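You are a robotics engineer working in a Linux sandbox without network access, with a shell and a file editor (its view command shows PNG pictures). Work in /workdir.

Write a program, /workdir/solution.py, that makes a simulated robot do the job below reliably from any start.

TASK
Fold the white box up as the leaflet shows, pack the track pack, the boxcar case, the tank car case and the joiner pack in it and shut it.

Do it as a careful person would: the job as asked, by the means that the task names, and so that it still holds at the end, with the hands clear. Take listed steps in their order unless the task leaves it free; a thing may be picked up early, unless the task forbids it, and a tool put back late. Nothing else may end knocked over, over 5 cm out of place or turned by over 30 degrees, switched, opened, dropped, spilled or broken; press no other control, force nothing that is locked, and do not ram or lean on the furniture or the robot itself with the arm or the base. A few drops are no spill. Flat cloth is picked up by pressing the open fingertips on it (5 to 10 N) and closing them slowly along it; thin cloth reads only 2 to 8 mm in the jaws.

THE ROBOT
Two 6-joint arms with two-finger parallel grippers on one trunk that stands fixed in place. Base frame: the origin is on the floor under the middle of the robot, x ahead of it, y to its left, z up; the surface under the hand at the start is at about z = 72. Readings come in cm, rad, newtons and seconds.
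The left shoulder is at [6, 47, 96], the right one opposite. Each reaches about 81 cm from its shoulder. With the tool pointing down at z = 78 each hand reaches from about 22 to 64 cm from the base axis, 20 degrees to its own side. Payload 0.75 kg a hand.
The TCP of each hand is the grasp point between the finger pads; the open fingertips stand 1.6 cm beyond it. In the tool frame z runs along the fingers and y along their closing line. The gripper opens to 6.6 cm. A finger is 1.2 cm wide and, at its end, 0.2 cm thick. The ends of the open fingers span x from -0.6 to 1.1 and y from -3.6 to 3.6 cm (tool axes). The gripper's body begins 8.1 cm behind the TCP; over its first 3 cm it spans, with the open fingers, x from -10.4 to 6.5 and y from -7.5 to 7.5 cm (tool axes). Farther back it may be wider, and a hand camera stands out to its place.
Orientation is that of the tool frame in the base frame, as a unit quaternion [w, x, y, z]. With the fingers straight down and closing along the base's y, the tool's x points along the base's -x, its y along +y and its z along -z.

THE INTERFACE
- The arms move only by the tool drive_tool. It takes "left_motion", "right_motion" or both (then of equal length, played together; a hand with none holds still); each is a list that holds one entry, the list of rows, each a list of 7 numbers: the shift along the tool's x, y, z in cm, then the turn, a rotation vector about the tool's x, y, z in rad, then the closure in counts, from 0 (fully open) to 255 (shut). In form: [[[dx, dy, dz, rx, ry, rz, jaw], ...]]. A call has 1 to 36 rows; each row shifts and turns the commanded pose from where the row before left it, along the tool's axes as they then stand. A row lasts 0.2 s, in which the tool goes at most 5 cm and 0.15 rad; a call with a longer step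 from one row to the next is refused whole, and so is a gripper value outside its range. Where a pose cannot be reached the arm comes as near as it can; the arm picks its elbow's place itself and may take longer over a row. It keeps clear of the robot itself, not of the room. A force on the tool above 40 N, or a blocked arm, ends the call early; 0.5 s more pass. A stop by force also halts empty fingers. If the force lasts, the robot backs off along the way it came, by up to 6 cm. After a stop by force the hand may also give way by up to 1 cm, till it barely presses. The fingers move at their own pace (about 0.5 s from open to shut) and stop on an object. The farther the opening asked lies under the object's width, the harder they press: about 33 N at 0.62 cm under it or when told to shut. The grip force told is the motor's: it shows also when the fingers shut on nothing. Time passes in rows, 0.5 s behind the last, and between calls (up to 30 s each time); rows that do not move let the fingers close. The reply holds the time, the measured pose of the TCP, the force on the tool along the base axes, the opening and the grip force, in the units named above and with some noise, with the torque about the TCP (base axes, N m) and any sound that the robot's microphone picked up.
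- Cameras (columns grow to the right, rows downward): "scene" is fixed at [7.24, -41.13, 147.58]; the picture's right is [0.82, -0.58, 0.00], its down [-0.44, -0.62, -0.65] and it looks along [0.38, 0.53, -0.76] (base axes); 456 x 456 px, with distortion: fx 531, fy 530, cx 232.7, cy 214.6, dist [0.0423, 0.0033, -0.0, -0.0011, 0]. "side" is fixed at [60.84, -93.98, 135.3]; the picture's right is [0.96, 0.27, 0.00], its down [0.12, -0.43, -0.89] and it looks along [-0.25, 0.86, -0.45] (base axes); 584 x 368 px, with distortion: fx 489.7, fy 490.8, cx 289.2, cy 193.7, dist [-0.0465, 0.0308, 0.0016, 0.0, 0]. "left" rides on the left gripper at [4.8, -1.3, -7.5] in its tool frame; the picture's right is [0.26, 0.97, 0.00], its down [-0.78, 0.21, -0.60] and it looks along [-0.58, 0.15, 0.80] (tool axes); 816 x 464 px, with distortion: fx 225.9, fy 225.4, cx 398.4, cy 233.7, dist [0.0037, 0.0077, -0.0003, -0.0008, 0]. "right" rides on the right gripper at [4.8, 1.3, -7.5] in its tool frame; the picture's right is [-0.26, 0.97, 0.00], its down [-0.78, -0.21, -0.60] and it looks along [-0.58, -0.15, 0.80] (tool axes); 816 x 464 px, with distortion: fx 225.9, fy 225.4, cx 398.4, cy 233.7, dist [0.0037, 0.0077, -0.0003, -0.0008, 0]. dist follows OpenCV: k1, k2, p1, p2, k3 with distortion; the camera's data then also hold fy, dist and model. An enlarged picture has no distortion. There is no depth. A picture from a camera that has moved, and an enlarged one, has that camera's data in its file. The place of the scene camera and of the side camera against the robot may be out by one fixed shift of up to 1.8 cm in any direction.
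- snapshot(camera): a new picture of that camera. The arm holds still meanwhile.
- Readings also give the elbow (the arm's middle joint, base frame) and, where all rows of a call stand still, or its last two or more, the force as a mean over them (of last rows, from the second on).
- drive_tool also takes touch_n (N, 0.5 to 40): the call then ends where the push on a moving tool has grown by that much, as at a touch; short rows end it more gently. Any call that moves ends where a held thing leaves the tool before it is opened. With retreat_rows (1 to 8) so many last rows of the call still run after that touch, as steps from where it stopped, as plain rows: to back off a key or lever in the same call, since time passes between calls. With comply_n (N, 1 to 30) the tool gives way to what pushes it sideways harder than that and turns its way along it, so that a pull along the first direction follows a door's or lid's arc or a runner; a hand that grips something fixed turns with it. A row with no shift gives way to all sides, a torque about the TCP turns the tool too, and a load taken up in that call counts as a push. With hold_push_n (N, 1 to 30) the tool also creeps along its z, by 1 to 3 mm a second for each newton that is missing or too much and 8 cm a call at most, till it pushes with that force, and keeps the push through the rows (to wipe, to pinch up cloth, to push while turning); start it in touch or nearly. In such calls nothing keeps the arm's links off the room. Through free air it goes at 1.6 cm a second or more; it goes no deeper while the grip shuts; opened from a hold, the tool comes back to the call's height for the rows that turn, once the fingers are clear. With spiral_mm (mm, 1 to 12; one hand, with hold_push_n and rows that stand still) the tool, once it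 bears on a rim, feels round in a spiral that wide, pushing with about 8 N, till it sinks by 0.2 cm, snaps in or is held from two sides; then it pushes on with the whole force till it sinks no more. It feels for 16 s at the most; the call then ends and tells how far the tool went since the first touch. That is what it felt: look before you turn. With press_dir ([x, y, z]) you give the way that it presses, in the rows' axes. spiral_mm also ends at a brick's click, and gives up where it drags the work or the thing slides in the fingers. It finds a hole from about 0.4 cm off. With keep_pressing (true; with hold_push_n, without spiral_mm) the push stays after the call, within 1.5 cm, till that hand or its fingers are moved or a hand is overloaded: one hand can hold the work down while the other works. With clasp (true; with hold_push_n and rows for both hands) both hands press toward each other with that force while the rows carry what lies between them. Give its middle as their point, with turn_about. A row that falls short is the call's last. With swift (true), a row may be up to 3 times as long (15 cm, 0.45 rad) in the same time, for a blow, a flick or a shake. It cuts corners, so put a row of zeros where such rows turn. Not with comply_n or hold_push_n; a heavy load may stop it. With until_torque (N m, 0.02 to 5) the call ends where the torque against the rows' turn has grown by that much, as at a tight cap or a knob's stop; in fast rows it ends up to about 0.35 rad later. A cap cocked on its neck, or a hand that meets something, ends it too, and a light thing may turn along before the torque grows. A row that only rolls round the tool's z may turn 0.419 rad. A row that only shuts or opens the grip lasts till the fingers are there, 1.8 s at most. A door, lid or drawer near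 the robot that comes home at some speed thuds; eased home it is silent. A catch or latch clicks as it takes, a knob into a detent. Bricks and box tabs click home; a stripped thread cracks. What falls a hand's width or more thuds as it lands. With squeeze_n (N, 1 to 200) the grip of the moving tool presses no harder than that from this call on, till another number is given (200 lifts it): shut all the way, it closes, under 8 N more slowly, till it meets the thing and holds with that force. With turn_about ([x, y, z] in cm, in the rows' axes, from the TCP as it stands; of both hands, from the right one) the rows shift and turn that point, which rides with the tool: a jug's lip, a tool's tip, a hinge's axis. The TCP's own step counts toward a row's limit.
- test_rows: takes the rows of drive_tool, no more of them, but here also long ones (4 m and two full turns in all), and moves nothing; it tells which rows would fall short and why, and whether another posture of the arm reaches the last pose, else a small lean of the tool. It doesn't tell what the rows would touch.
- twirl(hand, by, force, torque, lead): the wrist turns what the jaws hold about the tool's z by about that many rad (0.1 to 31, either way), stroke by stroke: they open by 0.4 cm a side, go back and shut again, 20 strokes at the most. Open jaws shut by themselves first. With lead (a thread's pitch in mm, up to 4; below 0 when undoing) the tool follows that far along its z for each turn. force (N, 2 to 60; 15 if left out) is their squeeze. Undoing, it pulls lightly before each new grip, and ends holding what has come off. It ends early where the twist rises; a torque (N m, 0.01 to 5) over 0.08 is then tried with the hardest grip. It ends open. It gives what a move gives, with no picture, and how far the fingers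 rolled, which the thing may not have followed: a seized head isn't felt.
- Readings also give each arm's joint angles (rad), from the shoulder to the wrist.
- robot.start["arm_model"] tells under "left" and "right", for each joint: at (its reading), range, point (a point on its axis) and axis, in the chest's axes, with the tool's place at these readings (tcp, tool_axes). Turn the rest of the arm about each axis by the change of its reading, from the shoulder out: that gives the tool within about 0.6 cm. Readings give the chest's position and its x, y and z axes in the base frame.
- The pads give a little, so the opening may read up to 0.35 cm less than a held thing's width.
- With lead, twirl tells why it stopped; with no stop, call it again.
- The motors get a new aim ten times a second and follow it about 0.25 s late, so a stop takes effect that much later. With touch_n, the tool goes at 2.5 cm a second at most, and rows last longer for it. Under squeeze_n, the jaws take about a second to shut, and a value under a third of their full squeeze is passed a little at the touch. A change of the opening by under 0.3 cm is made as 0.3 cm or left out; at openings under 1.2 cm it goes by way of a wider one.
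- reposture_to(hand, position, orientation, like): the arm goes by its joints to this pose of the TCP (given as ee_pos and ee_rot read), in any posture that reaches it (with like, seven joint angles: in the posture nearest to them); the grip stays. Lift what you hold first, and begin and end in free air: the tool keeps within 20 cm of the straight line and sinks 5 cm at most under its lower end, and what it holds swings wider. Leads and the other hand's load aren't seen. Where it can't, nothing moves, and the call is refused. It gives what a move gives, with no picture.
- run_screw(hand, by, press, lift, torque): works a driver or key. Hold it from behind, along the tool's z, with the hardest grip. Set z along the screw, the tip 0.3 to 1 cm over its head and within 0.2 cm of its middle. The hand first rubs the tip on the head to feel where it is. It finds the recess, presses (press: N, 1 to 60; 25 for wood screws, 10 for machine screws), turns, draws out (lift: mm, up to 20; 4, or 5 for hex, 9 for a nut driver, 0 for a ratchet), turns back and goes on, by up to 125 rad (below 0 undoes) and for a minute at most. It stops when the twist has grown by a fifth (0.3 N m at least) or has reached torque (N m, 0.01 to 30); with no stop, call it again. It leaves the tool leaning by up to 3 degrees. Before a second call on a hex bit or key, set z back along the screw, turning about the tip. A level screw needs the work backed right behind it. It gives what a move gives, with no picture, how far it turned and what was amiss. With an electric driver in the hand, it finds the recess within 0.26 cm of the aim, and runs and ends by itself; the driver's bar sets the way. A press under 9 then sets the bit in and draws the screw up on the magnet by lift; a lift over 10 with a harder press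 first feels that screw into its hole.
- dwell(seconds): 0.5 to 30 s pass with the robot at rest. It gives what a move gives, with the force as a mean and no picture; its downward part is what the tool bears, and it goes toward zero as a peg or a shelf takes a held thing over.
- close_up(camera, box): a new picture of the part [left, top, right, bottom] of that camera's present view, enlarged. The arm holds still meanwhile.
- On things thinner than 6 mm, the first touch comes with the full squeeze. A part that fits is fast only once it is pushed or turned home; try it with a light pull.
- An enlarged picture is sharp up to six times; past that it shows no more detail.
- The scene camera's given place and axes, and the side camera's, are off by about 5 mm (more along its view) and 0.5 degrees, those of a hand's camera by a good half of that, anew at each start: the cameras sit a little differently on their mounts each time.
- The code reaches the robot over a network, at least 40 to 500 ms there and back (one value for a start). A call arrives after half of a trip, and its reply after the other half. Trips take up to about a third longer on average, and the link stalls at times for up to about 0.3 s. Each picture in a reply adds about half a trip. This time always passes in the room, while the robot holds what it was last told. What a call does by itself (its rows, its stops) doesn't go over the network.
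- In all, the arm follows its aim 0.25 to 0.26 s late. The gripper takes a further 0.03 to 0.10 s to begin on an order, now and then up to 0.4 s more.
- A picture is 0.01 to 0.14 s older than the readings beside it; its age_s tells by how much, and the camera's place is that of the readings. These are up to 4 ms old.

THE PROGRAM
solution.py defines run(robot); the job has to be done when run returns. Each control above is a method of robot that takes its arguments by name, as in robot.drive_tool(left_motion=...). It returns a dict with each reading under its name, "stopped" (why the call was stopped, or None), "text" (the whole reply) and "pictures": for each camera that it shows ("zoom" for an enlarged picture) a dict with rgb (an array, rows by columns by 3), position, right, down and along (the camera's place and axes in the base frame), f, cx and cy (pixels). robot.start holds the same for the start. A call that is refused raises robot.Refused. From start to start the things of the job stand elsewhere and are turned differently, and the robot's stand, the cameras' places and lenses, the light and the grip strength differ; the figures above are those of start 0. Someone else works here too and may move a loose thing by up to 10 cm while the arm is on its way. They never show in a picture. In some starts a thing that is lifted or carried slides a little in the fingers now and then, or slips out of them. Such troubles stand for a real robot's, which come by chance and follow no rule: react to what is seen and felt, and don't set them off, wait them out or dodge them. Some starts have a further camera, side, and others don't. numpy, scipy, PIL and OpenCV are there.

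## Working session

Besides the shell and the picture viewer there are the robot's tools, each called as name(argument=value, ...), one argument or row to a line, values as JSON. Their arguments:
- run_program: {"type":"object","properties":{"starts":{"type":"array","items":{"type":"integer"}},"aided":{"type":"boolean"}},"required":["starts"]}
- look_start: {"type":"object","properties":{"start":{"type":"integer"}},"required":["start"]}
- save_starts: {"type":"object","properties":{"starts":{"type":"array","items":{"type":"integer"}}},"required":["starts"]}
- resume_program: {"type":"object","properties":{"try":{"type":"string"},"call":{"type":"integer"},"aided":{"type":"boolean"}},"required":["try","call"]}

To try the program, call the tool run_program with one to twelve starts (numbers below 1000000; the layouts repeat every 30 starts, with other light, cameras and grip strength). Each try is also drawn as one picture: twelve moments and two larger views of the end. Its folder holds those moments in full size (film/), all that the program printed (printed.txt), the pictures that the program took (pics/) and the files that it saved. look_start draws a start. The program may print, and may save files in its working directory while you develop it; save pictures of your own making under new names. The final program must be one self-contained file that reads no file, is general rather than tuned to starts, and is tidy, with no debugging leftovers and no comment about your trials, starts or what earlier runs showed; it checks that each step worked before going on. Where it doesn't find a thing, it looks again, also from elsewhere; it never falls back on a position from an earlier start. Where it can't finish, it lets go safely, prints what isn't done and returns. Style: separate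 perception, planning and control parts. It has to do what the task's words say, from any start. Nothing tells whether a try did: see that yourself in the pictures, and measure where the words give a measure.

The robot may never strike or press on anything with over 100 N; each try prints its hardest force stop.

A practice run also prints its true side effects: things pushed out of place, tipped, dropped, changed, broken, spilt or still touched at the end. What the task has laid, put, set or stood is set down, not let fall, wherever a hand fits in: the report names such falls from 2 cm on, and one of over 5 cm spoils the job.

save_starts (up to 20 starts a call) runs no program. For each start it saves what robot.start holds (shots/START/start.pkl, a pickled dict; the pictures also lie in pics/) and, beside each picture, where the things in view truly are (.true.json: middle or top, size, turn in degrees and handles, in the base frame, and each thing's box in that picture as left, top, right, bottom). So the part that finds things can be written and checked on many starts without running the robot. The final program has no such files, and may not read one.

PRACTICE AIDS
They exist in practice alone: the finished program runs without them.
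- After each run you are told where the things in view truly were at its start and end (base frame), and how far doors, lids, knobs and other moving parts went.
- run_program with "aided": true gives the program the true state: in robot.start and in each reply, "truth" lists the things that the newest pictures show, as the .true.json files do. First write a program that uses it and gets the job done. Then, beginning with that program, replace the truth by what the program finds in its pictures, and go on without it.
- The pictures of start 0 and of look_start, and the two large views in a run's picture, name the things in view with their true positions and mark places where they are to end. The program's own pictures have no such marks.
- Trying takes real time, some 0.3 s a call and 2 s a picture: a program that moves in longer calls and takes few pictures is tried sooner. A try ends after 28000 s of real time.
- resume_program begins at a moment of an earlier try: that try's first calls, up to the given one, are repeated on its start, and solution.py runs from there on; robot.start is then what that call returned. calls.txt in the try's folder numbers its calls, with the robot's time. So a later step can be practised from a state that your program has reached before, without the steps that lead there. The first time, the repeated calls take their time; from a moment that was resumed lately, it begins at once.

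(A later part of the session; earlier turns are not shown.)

run_program(
  starts=[0,11,20,14,24,8,29,6],
  aided=true,
)

```text
start 0: the program ran to its end; ended at 188 s after 166 calls; force stops 0; side effects: none; picture: runs/061_start0/film.png
truly, at the start (base frame, cm): white box middle [40.9, 17.2, 72.1], turned -7.0 degrees; track pack middle [47.3, -13.9, 73.5], turned -94.0 degrees; white box inside top [40.9, 17.3, 72.2], turned -7.0 degrees; boxcar case middle [33.3, -12.4, 73.6], turned -93.0 degrees; tank car case middle [40.3, -13.2, 73.6], turned -100.0 degrees; joiner pack middle [54.2, -14.7, 73.6], turned -102.0 degrees; packing board middle [43.8, -13.5, 72.3], turned -96.0 degrees; white box left front ear middle [27.9, 7.5, 72.1], turned to -0.0 degrees (shut 90.0, open 0.0); white box left side middle [29.2, 18.6, 72.1], turned to 0.0 degrees (shut 90.0, open 0.0); white box front wall middle [39.5, 6.2, 72.1], turned to -0.0 degrees (shut 90.0, open 0.0); white box wall top middle [39.2, 3.3, 72.1], turned to -0.0 degrees (shut 90.0, open 0.0); white box inner wall middle [38.9, 0.6, 72.1], turned to -0.0 degrees (shut 90.0, open 0.0); white box left back ear middle [30.6, 29.5, 72.1], turned to 0.0 degrees (shut 90.0, open 0.0); white box back wall middle [42.2, 28.1, 72.1], turned to -0.0 degrees (shut 90.0, open 0.0); white box right front ear middle [51.1, 4.7, 72.1], turned to -0.0 degrees (shut 90.0, open 0.0); white box right side middle [52.5, 15.8, 72.1], turned to 0.0 degrees (shut 90.0, open 0.0)
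truly, at the end (base frame, cm): white box middle [40.9, 17.2, 72.1], turned -7.0 degrees; track pack middle [47.3, -13.9, 73.5], turned -94.0 degrees; white box inside top [40.9, 17.3, 72.2], turned -7.0 degrees; boxcar case middle [33.3, -12.4, 73.6], turned -93.0 degrees; tank car case middle [40.3, -13.2, 73.6], turned -100.0 degrees; joiner pack middle [54.2, -14.7, 73.6], turned -102.0 degrees; white box back wall middle [42.2, 28.1, 72.1], turned to -0.0 degrees (shut 90.0, open 0.0); white box left side middle [29.2, 18.6, 72.1], turned to 0.0 degrees (shut 90.0, open 0.0); white box right side middle [52.5, 15.8, 72.1], turned to 0.0 degrees (shut 90.0, open 0.0); white box front wall middle [39.5, 6.2, 72.1], turned to -0.0 degrees (shut 90.0, open 0.0); white box left back ear middle [30.6, 29.5, 72.1], turned to 0.0 degrees (shut 90.0, open 0.0); white box right back ear middle [53.8, 26.7, 72.1], turned to 0.0 degrees (shut 90.0, open 0.0); white box wall top middle [39.2, 3.3, 72.1], turned to -0.0 degrees (shut 90.0, open 0.0); white box left front ear middle [27.9, 7.5, 72.1], turned to -0.0 degrees (shut 90.0, open 0.0); white box right front ear middle [51.1, 4.7, 72.1], turned to -0.0 degrees (shut 90.0, open 0.0); white box inner wall middle [38.9, 0.6, 72.1], turned to -0.0 degrees (shut 90.0, open 0.0)
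truly, parts that move: white box left front ear turns from 90 (shut) to 0 (open) degrees: -0 at the start, -0 to -0 on the way, -0 at the end; white box left side turns from 90 (shut) to 0 (open) degrees: 0 at the start, 0 to 0 on the way, 0 at the end; white box front wall turns from 90 (shut) to 0 (open) degrees: -0 at the start, -0 to -0 on the way, -0 at the end; white box wall top turns from 90 (shut) to 0 (open) degrees: -0 at the start, -0 to -0 on the way, -0 at the end; white box inner wall turns from 90 (shut) to 0 (open) degrees: -0 at the start, -0 to -0 on the way, -0 at the end; white box left back ear turns from 90 (shut) to 0 (open) degrees: 0 at the start, 0 to 0 on the way, 0 at the end; white box back wall turns from 90 (shut) to 0 (open) degrees: -0 at the start, -0 to -0 on the way, -0 at the end; white box right front ear turns from 90 (shut) to 0 (open) degrees: -0 at the start, -0 to -0 on the way, -0 at the end
left [ 0.01  0.01 -0.01]
right [ 0.17  0.08 -0.03]
left 473 candidates
right 215 candidates

start 11: the program ran to its end; ended at 170 s after 48 calls; force stops 0; side effects: none; picture: runs/061_start11/film.png
truly, at the start (base frame, cm): white box middle [37.3, 34.9, 72.1], turned 32.0 degrees; track pack middle [37.2, -4.4, 73.5], turned 117.0 degrees; white box inside top [37.2, 35.0, 72.2], turned 32.0 degrees; boxcar case middle [49.9, 1.6, 73.6], turned 118.0 degrees; tank car case middle [43.6, -1.4, 73.6], turned 111.0 degrees; joiner pack middle [30.9, -7.4, 73.6], turned 109.0 degrees; packing board middle [40.4, -2.9, 72.3], turned 115.0 degrees; white box right side middle [47.2, 41.2, 72.1], turned to -0.0 degrees (shut 90.0, open 0.0); swap meet box leaflet middle [67.1, 40.5, 85.3], turned -87.0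 degrees; white box front wall middle [43.2, 25.6, 72.1], turned to -0.0 degrees (shut 90.0, open 0.0); white box right front ear middle [53.1, 31.7, 72.1], turned to -0.0 degrees (shut 90.0, open 0.0); white box back wall middle [31.4, 44.3, 72.1], turned to -0.0 degrees (shut 90.0, open 0.0); white box wall top middle [44.7, 23.2, 72.1], turned to -0.0 degrees (shut 90.0, open 0.0); white box right back ear middle [41.3, 50.5, 72.1], turned to 0.0 degrees (shut 90.0, open 0.0); white box left front ear middle [33.4, 19.3, 72.1], turned to -0.0 degrees (shut 90.0, open 0.0); white box inner wall middle [46.2, 20.8, 72.1], turned to 0.0 degrees (shut 90.0, open 0.0)
truly, at the end (base frame, cm): white box middle [37.3, 34.9, 72.1], turned 32.0 degrees; track pack middle [37.2, -4.4, 73.5], turned 117.0 degrees; white box inside top [37.2, 35.0, 72.2], turned 32.0 degrees; boxcar case middle [49.9, 1.6, 73.6], turned 118.0 degrees; tank car case middle [43.6, -1.4, 73.6], turned 111.0 degrees; joiner pack middle [30.9, -7.4, 73.6], turned 109.0 degrees; white box back wall middle [31.4, 44.3, 72.1], turned to -0.0 degrees (shut 90.0, open 0.0); white box right back ear middle [41.3, 50.5, 72.1], turned to 0.0 degrees (shut 90.0, open 0.0); white box right side middle [47.2, 41.2, 72.1], turned to -0.0 degrees (shut 90.0, open 0.0); white box lid middle [25.7, 53.3, 72.1], turned to 0.0 degrees (shut 90.0, open 0.0); white box right lid wing middle [34.6, 59.4, 72.1], turned to 0.0 degrees (shut 90.0, open 0.0); white box left back ear middle [21.5, 38.0, 72.1], turned to 0.0 degrees (shut 90.0, open 0.0); white box left side middle [27.4, 28.7, 72.1], turned to 0.0 degrees (shut 90.0, open 0.0); white box left lid wing middle [16.3, 47.9, 72.1], turned to 0.0 degrees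 (shut 90.0, open 0.0); white box front wall middle [43.2, 25.6, 72.1], turned to -0.0 degrees (shut 90.0, open 0.0); white box right front ear middle [53.1, 31.7, 72.1], turned to -0.0 degrees (shut 90.0, open 0.0)
truly, parts that move: white box right side turns from 90 (shut) to 0 (open) degrees: -0 at the start, -0 to -0 on the way, -0 at the end; white box front wall turns from 90 (shut) to 0 (open) degrees: -0 at the start, -0 to -0 on the way, -0 at the end; white box right front ear turns from 90 (shut) to 0 (open) degrees: -0 at the start, -0 to -0 on the way, -0 at the end; white box back wall turns from 90 (shut) to 0 (open) degrees: -0 at the start, -0 to -0 on the way, -0 at the end; white box wall top turns from 90 (shut) to 0 (open) degrees: -0 at the start, -0 to -0 on the way, -0 at the end; white box right back ear turns from 90 (shut) to 0 (open) degrees: 0 at the start, 0 to 0 on the way, 0 at the end; white box left front ear turns from 90 (shut) to 0 (open) degrees: -0 at the start, -0 to -0 on the way, -0 at the end; white box inner wall turns from 90 (shut) to 0 (open) degrees: 0 at the start, 0 to 0 on the way, 0 at the end
left [ 0.15 -0.05 -0.07]
right [-0.04  0.13 -0.1 ]
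left 270 candidates
right 46 candidates

start 20: the program ran to its end; ended at 180 s after 52 calls; force stops 0; side effects: none; picture: runs/061_start20/film.png
truly, at the start (base frame, cm): white box middle [50.6, 23.8, 72.1], turned 6.0 degrees; track pack middle [49.8, -6.3, 73.5], turned 72.0 degrees; white box inside top [50.6, 24.0, 72.2], turned 6.0 degrees; boxcar case middle [63.0, -11.1, 73.6], turned 73.0 degrees; tank car case middle [56.4, -8.7, 73.6], turned 66.0 degrees; joiner pack middle [43.3, -3.8, 73.6], turned 64.0 degrees; white box left side middle [39.0, 22.6, 72.1], turned to 0.0 degrees (shut 90.0, open 0.0); packing board middle [53.1, -7.5, 72.3], turned 70.0 degrees; white box left front ear middle [40.2, 11.5, 72.1], turned to -0.0 degrees (shut 90.0, open 0.0); white box left back ear middle [37.9, 33.6, 72.1], turned to 0.0 degrees (shut 90.0, open 0.0); white box inner wall middle [52.4, 7.2, 72.1], turned to -0.0 degrees (shut 90.0, open 0.0); white box front wall middle [51.8, 12.8, 72.1], turned to -0.0 degrees (shut 90.0, open 0.0); white box back wall middle [49.5, 34.9, 72.1], turned to -0.0 degrees (shut 90.0, open 0.0); white box wall top middle [52.1, 10.0, 72.1], turned to -0.0 degrees (shut 90.0, open 0.0); white box left lid wing middle [37.6, 44.7, 72.1], turned to 0.0 degrees (shut 90.0, open 0.0); white box right side middle [62.3, 25.1, 72.1], turned to 0.0 degrees (shut 90.0, open 0.0)
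truly, at the end (base frame, cm): white box middle [50.6, 23.8, 72.1], turned 6.0 degrees; track pack middle [49.8, -6.3, 73.5], turned 72.0 degrees; white box inside top [50.6, 24.0, 72.2], turned 6.0 degrees; boxcar case middle [63.0, -11.1, 73.6], turned 73.0 degrees; tank car case middle [56.4, -8.7, 73.6], turned 66.0 degrees; joiner pack middle [43.3, -3.8, 73.6], turned 64.0 degrees; white box left lid wing middle [37.6, 44.7, 72.1], turned to 0.0 degrees (shut 90.0, open 0.0); white box left back ear middle [37.9, 33.6, 72.1], turned to 0.0 degrees (shut 90.0, open 0.0); white box lid middle [48.4, 45.5, 72.1], turned to 0.0 degrees (shut 90.0, open 0.0); white box lid flap middle [47.3, 55.7, 72.1], turned to 0.0 degrees (shut 90.0, open 0.0); white box back wall middle [49.5, 34.9, 72.1], turned to -0.0 degrees (shut 90.0, open 0.0); white box left side middle [39.0, 22.6, 72.1], turned to 0.0 degrees (shut 90.0, open 0.0); white box right lid wing middle [59.1, 47.0, 72.1], turned to 0.0 degrees (shut 90.0, open 0.0); white box right back ear middle [61.1, 36.0, 72.1], turned to 0.0 degrees (shut 90.0, open 0.0); packing board middle [53.1, -7.5, 72.3], turned 70.0 degrees; white box right side middle [62.3, 25.1, 72.1], turned to 0.0 degrees (shut 90.0, open 0.0)
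truly, parts that move: white box left side turns from 90 (shut) to 0 (open) degrees: 0 at the start, 0 to 0 on the way, 0 at the end; white box left front ear turns from 90 (shut) to 0 (open) degrees: -0 at the start, -0 to -0 on the way, -0 at the end; white box left back ear turns from 90 (shut) to 0 (open) degrees: 0 at the start, 0 to 0 on the way, 0 at the end; white box inner wall turns from 90 (shut) to 0 (open) degrees: -0 at the start, -0 to -0 on the way, -0 at the end; white box front wall turns from 90 (shut) to 0 (open) degrees: -0 at the start, -0 to -0 on the way, -0 at the end; white box back wall turns from 90 (shut) to 0 (open) degrees: -0 at the start, -0 to -0 on the way, -0 at the end; white box wall top turns from 90 (shut) to 0 (open) degrees: -0 at the start, -0 to -0 on the way, -0 at the end; white box left lid wing turns from 90 (shut) to 0 (open) degrees: 0 at the start, 0 to 0 on the way, 0 at the end
left [-0.01  0.01 -0.05]
right [ 0.14  0.02 -0.15]
left 544 candidates
right 146 candidates

start 14: the program ran to its end; ended at 156 s after 50 calls; force stops 0; side effects: none; picture: runs/061_start14/film.png
truly, at the start (base frame, cm): white box middle [31.1, 34.9, 72.1], turned -16.0 degrees; track pack middle [41.6, -2.2, 73.5], turned 73.0 degrees; white box inside top [31.2, 35.0, 72.2], turned -16.0 degrees; boxcar case middle [54.9, -6.8, 73.6], turned 74.0 degrees; tank car case middle [48.2, -4.5, 73.6], turned 67.0 degrees; joiner pack middle [35.0, 0.1, 73.6], turned 65.0 degrees; white box right side middle [42.4, 31.7, 72.1], turned to 0.0 degrees (shut 90.0, open 0.0); white box right front ear middle [39.3, 21.0, 72.1], turned to -0.0 degrees (shut 90.0, open 0.0); white box front wall middle [28.1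, 24.2, 72.1], turned to -0.0 degrees (shut 90.0, open 0.0); white box wall top middle [27.4, 21.5, 72.1], turned to -0.0 degrees (shut 90.0, open 0.0); white box right back ear middle [45.3, 42.3, 72.1], turned to 0.0 degrees (shut 90.0, open 0.0); white box inner wall middle [26.6, 18.8, 72.1], turned to -0.0 degrees (shut 90.0, open 0.0); white box back wall middle [34.1, 45.6, 72.1], turned to -0.0 degrees (shut 90.0, open 0.0); swap meet box leaflet middle [65.4, 37.9, 85.3], turned -87.0 degrees; white box left side middle [19.9, 38.1, 72.1], turned to -0.0 degrees (shut 90.0, open 0.0); white box left front ear middle [16.9, 27.3, 72.1], turned to -0.0 degrees (shut 90.0, open 0.0)
truly, at the end (base frame, cm): white box middle [31.1, 34.9, 72.1], turned -16.0 degrees; track pack middle [41.6, -2.2, 73.5], turned 73.0 degrees; white box inside top [31.2, 35.0, 72.2], turned -16.0 degrees; boxcar case middle [54.9, -6.8, 73.6], turned 74.0 degrees; tank car case middle [48.2, -4.5, 73.6], turned 67.0 degrees; joiner pack middle [35.0, 0.1, 73.6], turned 65.0 degrees; white box back wall middle [34.1, 45.6, 72.1], turned to -0.0 degrees (shut 90.0, open 0.0); white box right back ear middle [45.3, 42.3, 72.1], turned to 0.0 degrees (shut 90.0, open 0.0); white box lid middle [37.0, 55.9, 72.1], turned to 0.0 degrees (shut 90.0, open 0.0); white box left back ear middle [22.9, 48.7, 72.1], turned to 0.0 degrees (shut 90.0, open 0.0); white box right side middle [42.4, 31.7, 72.1], turned to 0.0 degrees (shut 90.0, open 0.0); white box right lid wing middle [47.5, 53.3, 72.1], turned to 0.0 degrees (shut 90.0, open 0.0); white box left side middle [19.9, 38.1, 72.1], turned to -0.0 degrees (shut 90.0, open 0.0); white box left lid wing middle [26.7, 59.2, 72.1],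 turned to 0.0 degrees (shut 90.0, open 0.0); white box front wall middle [28.1, 24.2, 72.1], turned to -0.0 degrees (shut 90.0, open 0.0); white box lid flap middle [39.8, 65.8, 72.1], turned to 0.0 degrees (shut 90.0, open 0.0)
truly, parts that move: white box right side turns from 90 (shut) to 0 (open) degrees: 0 at the start, 0 to 0 on the way, 0 at the end; white box right front ear turns from 90 (shut) to 0 (open) degrees: -0 at the start, -0 to -0 on the way, -0 at the end; white box front wall turns from 90 (shut) to 0 (open) degrees: -0 at the start, -0 to -0 on the way, -0 at the end; white box wall top turns from 90 (shut) to 0 (open) degrees: -0 at the start, -0 to -0 on the way, -0 at the end; white box right back ear turns from 90 (shut) to 0 (open) degrees: 0 at the start, 0 to 0 on the way, 0 at the end; white box inner wall turns from 90 (shut) to 0 (open) degrees: -0 at the start, -0 to -0 on the way, -0 at the end; white box back wall turns from 90 (shut) to 0 (open) degrees: -0 at the start, -0 to -0 on the way, -0 at the end; white box left side turns from 90 (shut) to 0 (open) degrees: -0 at the start, -0 to -0 on the way, -0 at the end
left [ 0.26  0.   -0.06]
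right [ 0.17 -0.09 -0.04]
left 198 candidates
right 45 candidates

start 24: the program ran to its end; ended at 166 s after 52 calls; force stops 0; side effects: none; picture: runs/061_start24/film.png
truly, at the start (base frame, cm): white box middle [42.0, 7.1, 72.1], turned 14.0 degrees; track pack middle [50.9, -25.9, 73.5], turned 99.0 degrees; white box inside top [42.0, 7.2, 72.2], turned 14.0 degrees; boxcar case middle [64.8, -24.1, 73.6], turned 100.0 degrees; tank car case middle [57.9, -25.0, 73.6], turned 93.0 degrees; joiner pack middle [44.0, -26.9, 73.6], turned 91.0 degrees; white box left side middle [30.6, 4.4, 72.1], turned to 0.0 degrees (shut 90.0, open 0.0); white box left front ear middle [33.2, -6.5, 72.1], turned to -0.0 degrees (shut 90.0, open 0.0); white box front wall middle [44.6, -3.7, 72.1], turned to -0.0 degrees (shut 90.0, open 0.0); white box left back ear middle [28.1, 15.1, 72.1], turned to 0.0 degrees (shut 90.0, open 0.0); white box wall top middle [45.2, -6.4, 72.1], turned to -0.0 degrees (shut 90.0, open 0.0); white box back wall middle [39.4, 17.9, 72.1], turned to -0.0 degrees (shut 90.0, open 0.0); white box inner wall middle [45.9, -9.1, 72.1], turned to -0.0 degrees (shut 90.0, open 0.0); white box right side middle [53.4, 9.8, 72.1], turned to 0.0 degrees (shut 90.0, open 0.0); packing board middle [54.4, -25.5, 72.3], turned 97.0 degrees; white box right front ear middle [55.9, -1.0, 72.1], turned to -0.0 degrees (shut 90.0, open 0.0)
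truly, at the end (base frame, cm): white box middle [42.0, 7.1, 72.1], turned 14.0 degrees; track pack middle [50.9, -25.9, 73.5], turned 99.0 degrees; white box inside top [42.0, 7.2, 72.2], turned 14.0 degrees; boxcar case middle [64.8, -24.1, 73.6], turned 100.0 degrees; tank car case middle [57.9, -25.0, 73.6], turned 93.0 degrees; joiner pack middle [44.0, -26.9, 73.6], turned 91.0 degrees; white box lid flap middle [34.5, 38.3, 72.1], turned to 0.0 degrees (shut 90.0, open 0.0); white box lid middle [36.9, 28.3, 72.1], turned to 0.0 degrees (shut 90.0, open 0.0); white box right lid wing middle [47.3, 31.2, 72.1], turned to 0.0 degrees (shut 90.0, open 0.0); white box left lid wing middle [26.3, 26.1, 72.1], turned to 0.0 degrees (shut 90.0, open 0.0); packing board middle [54.4, -25.5, 72.3], turned 97.0 degrees; white box left front ear middle [33.2, -6.5, 72.1], turned to -0.0 degrees (shut 90.0, open 0.0); white box inner wall middle [45.9, -9.1, 72.1], turned to -0.0 degrees (shut 90.0, open 0.0); white box wall top middle [45.2, -6.4, 72.1], turned to -0.0 degrees (shut 90.0, open 0.0); white box front wall middle [44.6, -3.7, 72.1], turned to -0.0 degrees (shut 90.0, open 0.0); white box back wall middle [39.4, 17.9, 72.1], turned to -0.0 degrees (shut 90.0, open 0.0)
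truly, parts that move: white box left side turns from 90 (shut) to 0 (open) degrees: 0 at the start, 0 to 0 on the way, 0 at the end; white box left front ear turns from 90 (shut) to 0 (open) degrees: -0 at the start, -0 to -0 on the way, -0 at the end; white box front wall turns from 90 (shut) to 0 (open) degrees: -0 at the start, -0 to -0 on the way, -0 at the end; white box left back ear turns from 90 (shut) to 0 (open) degrees: 0 at the start, 0 to 0 on the way, 0 at the end; white box wall top turns from 90 (shut) to 0 (open) degrees: -0 at the start, -0 to -0 on the way, -0 at the end; white box back wall turns from 90 (shut) to 0 (open) degrees: -0 at the start, -0 to -0 on the way, -0 at the end; white box inner wall turns from 90 (shut) to 0 (open) degrees: -0 at the start, -0 to -0 on the way, -0 at the end; white box right side turns from 90 (shut) to 0 (open) degrees: 0 at the start, 0 to 0 on the way, 0 at the end
left [ 0.16 -0.01 -0.01]
right [ 0.04  0.12 -0.05]
left 386 candidates
right 353 candidates

start 8: the program ran to its end; ended at 183 s after 54 calls; force stops 0; side effects: none; picture: runs/061_start8/film.png
truly, at the start (base frame, cm): white box middle [41.2, 6.9, 72.1], turned -11.0 degrees; track pack middle [45.5, -16.5, 73.7], turned 72.0 degrees; white box inside top [41.2, 7.0, 72.2], turned -11.0 degrees; boxcar case middle [58.6, -21.3, 73.7], turned 73.0 degrees; tank car case middle [52.0, -18.9, 73.8], turned 66.0 degrees; joiner pack middle [38.9, -14.2, 73.8], turned 64.0 degrees; white box left side middle [29.7, 9.1, 72.1], turned to -0.0 degrees (shut 90.0, open 0.0); white box left front ear middle [27.6, -1.8, 72.1], turned to -0.0 degrees (shut 90.0, open 0.0); white box front wall middle [39.1, -3.9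, 72.1], turned to -0.1 degrees (shut 90.0, open 0.0); white box wall top middle [38.6, -6.7, 72.1], turned to -0.0 degrees (shut 90.0, open 0.0); white box left back ear middle [31.8, 19.9, 72.1], turned to -0.0 degrees (shut 90.0, open 0.0); white box back wall middle [43.3, 17.8, 72.1], turned to 0.0 degrees (shut 90.0, open 0.0); white box inner wall middle [38.0, -9.5, 72.1], turned to -0.0 degrees (shut 90.0, open 0.0); packing board middle [48.8, -17.7, 72.4], turned 70.0 degrees; white box right side middle [52.7, 4.7, 72.1], turned to 0.0 degrees (shut 90.0, open 0.0); white box right front ear middle [50.6, -6.2, 72.1], turned to -0.0 degrees (shut 90.0, open 0.0)
truly, at the end (base frame, cm): white box middle [41.2, 6.9, 72.1], turned -11.0 degrees; track pack middle [45.5, -16.5, 73.7], turned 72.0 degrees; white box inside top [41.2, 7.0, 72.2], turned -11.0 degrees; boxcar case middle [58.6, -21.3, 73.7], turned 73.0 degrees; tank car case middle [52.0, -18.9, 73.8], turned 66.0 degrees; joiner pack middle [38.9, -14.2, 73.8], turned 64.0 degrees; white box lid flap middle [47.3, 38.4, 72.1], turned to 0.0 degrees (shut 90.0, open 0.0); white box left lid wing middle [34.8, 30.7, 72.1], turned to -0.0 degrees (shut 90.0, open 0.0); packing board middle [48.8, -17.7, 72.4], turned 70.0 degrees; white box lid middle [45.3, 28.3, 72.1], turned to -0.0 degrees (shut 90.0, open 0.0); white box inner wall middle [38.0, -9.5, 72.1], turned to -0.0 degrees (shut 90.0, open 0.0); white box wall top middle [38.6, -6.7, 72.1], turned to -0.0 degrees (shut 90.0, open 0.0); white box left back ear middle [31.8, 19.9, 72.1], turned to -0.0 degrees (shut 90.0, open 0.0); white box front wall middle [39.1, -3.9, 72.1], turned to -0.1 degrees (shut 90.0, open 0.0); white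 box right lid wing middle [56.0, 26.6, 72.1], turned to 0.0 degrees (shut 90.0, open 0.0); white box left front ear middle [27.6, -1.8, 72.1], turned to -0.0 degrees (shut 90.0, open 0.0)
truly, parts that move: white box left side turns from 90 (shut) to 0 (open) degrees: -0 at the start, -0 to -0 on the way, -0 at the end; white box left front ear turns from 90 (shut) to 0 (open) degrees: -0 at the start, -0 to -0 on the way, -0 at the end; white box front wall turns from 90 (shut) to 0 (open) degrees: -0.1 at the start, -0.1 to -0.1 on the way, -0.1 at the end; white box wall top turns from 90 (shut) to 0 (open) degrees: -0 at the start, -0 to -0 on the way, -0 at the end; white box left back ear turns from 90 (shut) to 0 (open) degrees: -0 at the start, -0 to -0 on the way, -0 at the end; white box back wall turns from 90 (shut) to 0 (open) degrees: 0 at the start, 0 to 0 on the way, 0 at the end; white box inner wall turns from 90 (shut) to 0 (open) degrees: -0 at the start, -0 to -0 on the way, -0 at the end; white box right side turns from 90 (shut) to 0 (open) degrees: 0 at the start, 0 to 0 on the way, 0 at the end
left [ 0.02 -0.13 -0.07]
right [ 0.14 -0.04 -0.07]
left 457 candidates
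right 357 candidates

start 29: the program ran to its end; ended at 136 s after 47 calls; force stops 0; side effects: none; picture: runs/061_start29/film.png
truly, at the start (base frame, cm): white box middle [42.8, 32.2, 72.1], turned 0.0 degrees; track pack middle [39.5, -4.2, 73.5], turned 49.0 degrees; white box inside top [42.8, 32.3, 72.2], turned 0.0 degrees; boxcar case middle [49.7, -13.7, 73.6], turned 50.0 degrees; tank car case middle [44.6, -9.0, 73.6], turned 43.0 degrees; joiner pack middle [34.4, 0.6, 73.6], turned 41.0 degrees; white box left front ear middle [31.1, 21.1, 72.1], turned to -0.0 degrees (shut 90.0, open 0.0); white box front wall middle [42.8, 21.1, 72.1], turned to -0.0 degrees (shut 90.0, open 0.0); white box wall top middle [42.7, 18.3, 72.1], turned to -0.0 degrees (shut 90.0, open 0.0); white box left side middle [31.1, 32.3, 72.1], turned to -0.0 degrees (shut 90.0, open 0.0); white box inner wall middle [42.7, 15.5, 72.1], turned to 0.0 degrees (shut 90.0, open 0.0); packing board middle [42.1, -6.6, 72.3], turned 47.0 degrees; white box right front ear middle [54.4, 20.9, 72.1], turned to -0.0 degrees (shut 90.0, open 0.0); white box left back ear middle [31.3, 43.3, 72.1], turned to 0.0 degrees (shut 90.0, open 0.0); white box right side middle [54.6, 32.1, 72.1], turned to -0.0 degrees (shut 90.0, open 0.0); white box back wall middle [42.9, 43.3, 72.1], turned to -0.0 degrees (shut 90.0, open 0.0)
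truly, at the end (base frame, cm): white box middle [42.8, 32.2, 72.1], turned 0.0 degrees; track pack middle [39.5, -4.2, 73.5], turned 49.0 degrees; white box inside top [42.8, 32.3, 72.2], turned 0.0 degrees; boxcar case middle [49.7, -13.7, 73.6], turned 50.0 degrees; tank car case middle [44.6, -9.0, 73.6], turned 43.0 degrees; joiner pack middle [34.4, 0.6, 73.6], turned 41.0 degrees; white box left back ear middle [31.3, 43.3, 72.1], turned to 0.0 degrees (shut 90.0, open 0.0); white box back wall middle [42.9, 43.3, 72.1], turned to -0.0 degrees (shut 90.0, open 0.0); white box left lid wing middle [32.2, 54.4, 72.1], turned to 0.0 degrees (shut 90.0, open 0.0); white box lid middle [43.0, 54.0, 72.1], turned to 0.0 degrees (shut 90.0, open 0.0); white box left side middle [31.1, 32.3, 72.1], turned to -0.0 degrees (shut 90.0, open 0.0); white box right back ear middle [54.6, 43.1, 72.1], turned to 0.0 degrees (shut 90.0, open 0.0); white box right lid wing middle [53.8, 54.2, 72.1], turned to 0.0 degrees (shut 90.0, open 0.0); white box lid flap middle [43.1, 64.3, 72.1], turned to 0.0 degrees (shut 90.0, open 0.0); white box right side middle [54.6, 32.1, 72.1], turned to -0.0 degrees (shut 90.0, open 0.0); packing board middle [42.1, -6.6, 72.3], turned 47.0 degrees
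truly, parts that move: white box left front ear turns from 90 (shut) to 0 (open) degrees: -0 at the start, -0 to -0 on the way, -0 at the end; white box front wall turns from 90 (shut) to 0 (open) degrees: -0 at the start, -0 to -0 on the way, -0 at the end; white box wall top turns from 90 (shut) to 0 (open) degrees: -0 at the start, -0 to -0 on the way, -0 at the end; white box left side turns from 90 (shut) to 0 (open) degrees: -0 at the start, -0 to -0 on the way, -0 at the end; white box inner wall turns from 90 (shut) to 0 (open) degrees: 0 at the start, 0 to 0 on the way, 0 at the end; white box right front ear turns from 90 (shut) to 0 (open) degrees: -0 at the start, -0 to -0 on the way, -0 at the end; white box left back ear turns from 90 (shut) to 0 (open) degrees: 0 at the start, 0 to 0 on the way, 0 at the end; white box right side turns from 90 (shut) to 0 (open) degrees: -0 at the start, -0 to -0 on the way, -0 at the end
left [ 0.12 -0.07 -0.03]
right [ 0.08  0.09 -0.01]
left 467 candidates
right 71 candidates

start 6: the program ran to its end; ended at 136 s after 47 calls; force stops 0; side effects: none; picture: runs/061_start6/film.png
truly, at the start (base frame, cm): white box middle [32.6, 26.6, 72.1], turned 33.0 degrees; track pack middle [41.1, -11.0, 73.5], turned 132.0 degrees; white box inside top [32.5, 26.7, 72.2], turned 33.0 degrees; boxcar case middle [51.8, -1.9, 73.6], turned 133.0 degrees; tank car case middle [46.5, -6.4, 73.6], turned 126.0 degrees; joiner pack middle [35.8, -15.5, 73.6], turned 124.0 degrees; white box left front ear middle [28.9, 10.9, 72.1], turned to -0.0 degrees (shut 90.0, open 0.0); white box front wall middle [38.6, 17.3, 72.1], turned to -0.0 degrees (shut 90.0, open 0.0); white box wall top middle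 [40.2, 15.0, 72.1], turned to -0.0 degrees (shut 90.0, open 0.0); white box inner wall middle [41.7, 12.6, 72.1], turned to -0.0 degrees (shut 90.0, open 0.0); white box left side middle [22.8, 20.2, 72.1], turned to 0.0 degrees (shut 90.0, open 0.0); packing board middle [43.8, -8.7, 72.3], turned 130.0 degrees; white box right front ear middle [48.4, 23.6, 72.1], turned to -0.0 degrees (shut 90.0, open 0.0); white box right side middle [42.4, 33.0, 72.1], turned to -0.0 degrees (shut 90.0, open 0.0); white box left back ear middle [16.8, 29.5, 72.1], turned to 0.0 degrees (shut 90.0, open 0.0); white box back wall middle [26.5, 35.9, 72.1], turned to -0.0 degrees (shut 90.0, open 0.0)
truly, at the end (base frame, cm): white box middle [32.6, 26.6, 72.1], turned 33.0 degrees; track pack middle [41.1, -11.0, 73.5], turned 132.0 degrees; white box inside top [32.5, 26.7, 72.2], turned 33.0 degrees; boxcar case middle [51.8, -1.9, 73.6], turned 133.0 degrees; tank car case middle [46.5, -6.4, 73.6], turned 126.0 degrees; joiner pack middle [35.8, -15.5, 73.6], turned 124.0 degrees; white box right back ear middle [36.4, 42.2, 72.1], turned to 0.0 degrees (shut 90.0, open 0.0); white box right lid wing middle [29.6, 51.1, 72.1], turned to 0.0 degrees (shut 90.0, open 0.0); white box back wall middle [26.5, 35.9, 72.1], turned to -0.0 degrees (shut 90.0, open 0.0); white box right side middle [42.4, 33.0, 72.1], turned to -0.0 degrees (shut 90.0, open 0.0); white box lid middle [20.7, 44.9, 72.1], turned to -0.0 degrees (shut 90.0, open 0.0); packing board middle [43.8, -8.7, 72.3], turned 130.0 degrees; white box lid flap middle [15.1, 53.5, 72.1], turned to 0.0 degrees (shut 90.0, open 0.0); white box right front ear middle [48.4, 23.6, 72.1], turned to -0.0 degrees (shut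 90.0, open 0.0); white box left back ear middle [16.8, 29.5, 72.1], turned to 0.0 degrees (shut 90.0, open 0.0); white box left lid wing middle [11.4, 39.3, 72.1], turned to 0.0 degrees (shut 90.0, open 0.0)
truly, parts that move: white box left front ear turns from 90 (shut) to 0 (open) degrees: -0 at the start, -0 to -0 on the way, -0 at the end; white box front wall turns from 90 (shut) to 0 (open) degrees: -0 at the start, -0 to -0 on the way, -0 at the end; white box wall top turns from 90 (shut) to 0 (open) degrees: -0 at the start, -0 to -0 on the way, -0 at the end; white box inner wall turns from 90 (shut) to 0 (open) degrees: -0 at the start, -0 to -0 on the way, -0 at the end; white box left side turns from 90 (shut) to 0 (open) degrees: 0 at the start, 0 to 0 on the way, 0 at the end; white box right front ear turns from 90 (shut) to 0 (open) degrees: -0 at the start, -0 to -0 on the way, -0 at the end; white box right side turns from 90 (shut) to 0 (open) degrees: -0 at the start, -0 to -0 on the way, -0 at the end; white box left back ear turns from 90 (shut) to 0 (open) degrees: 0 at the start, 0 to 0 on the way, 0 at the end
left [-0.05 -0.04 -0.07]
right [ 0.    0.11 -0.06]
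left 186 candidates
right 108 candidates
```

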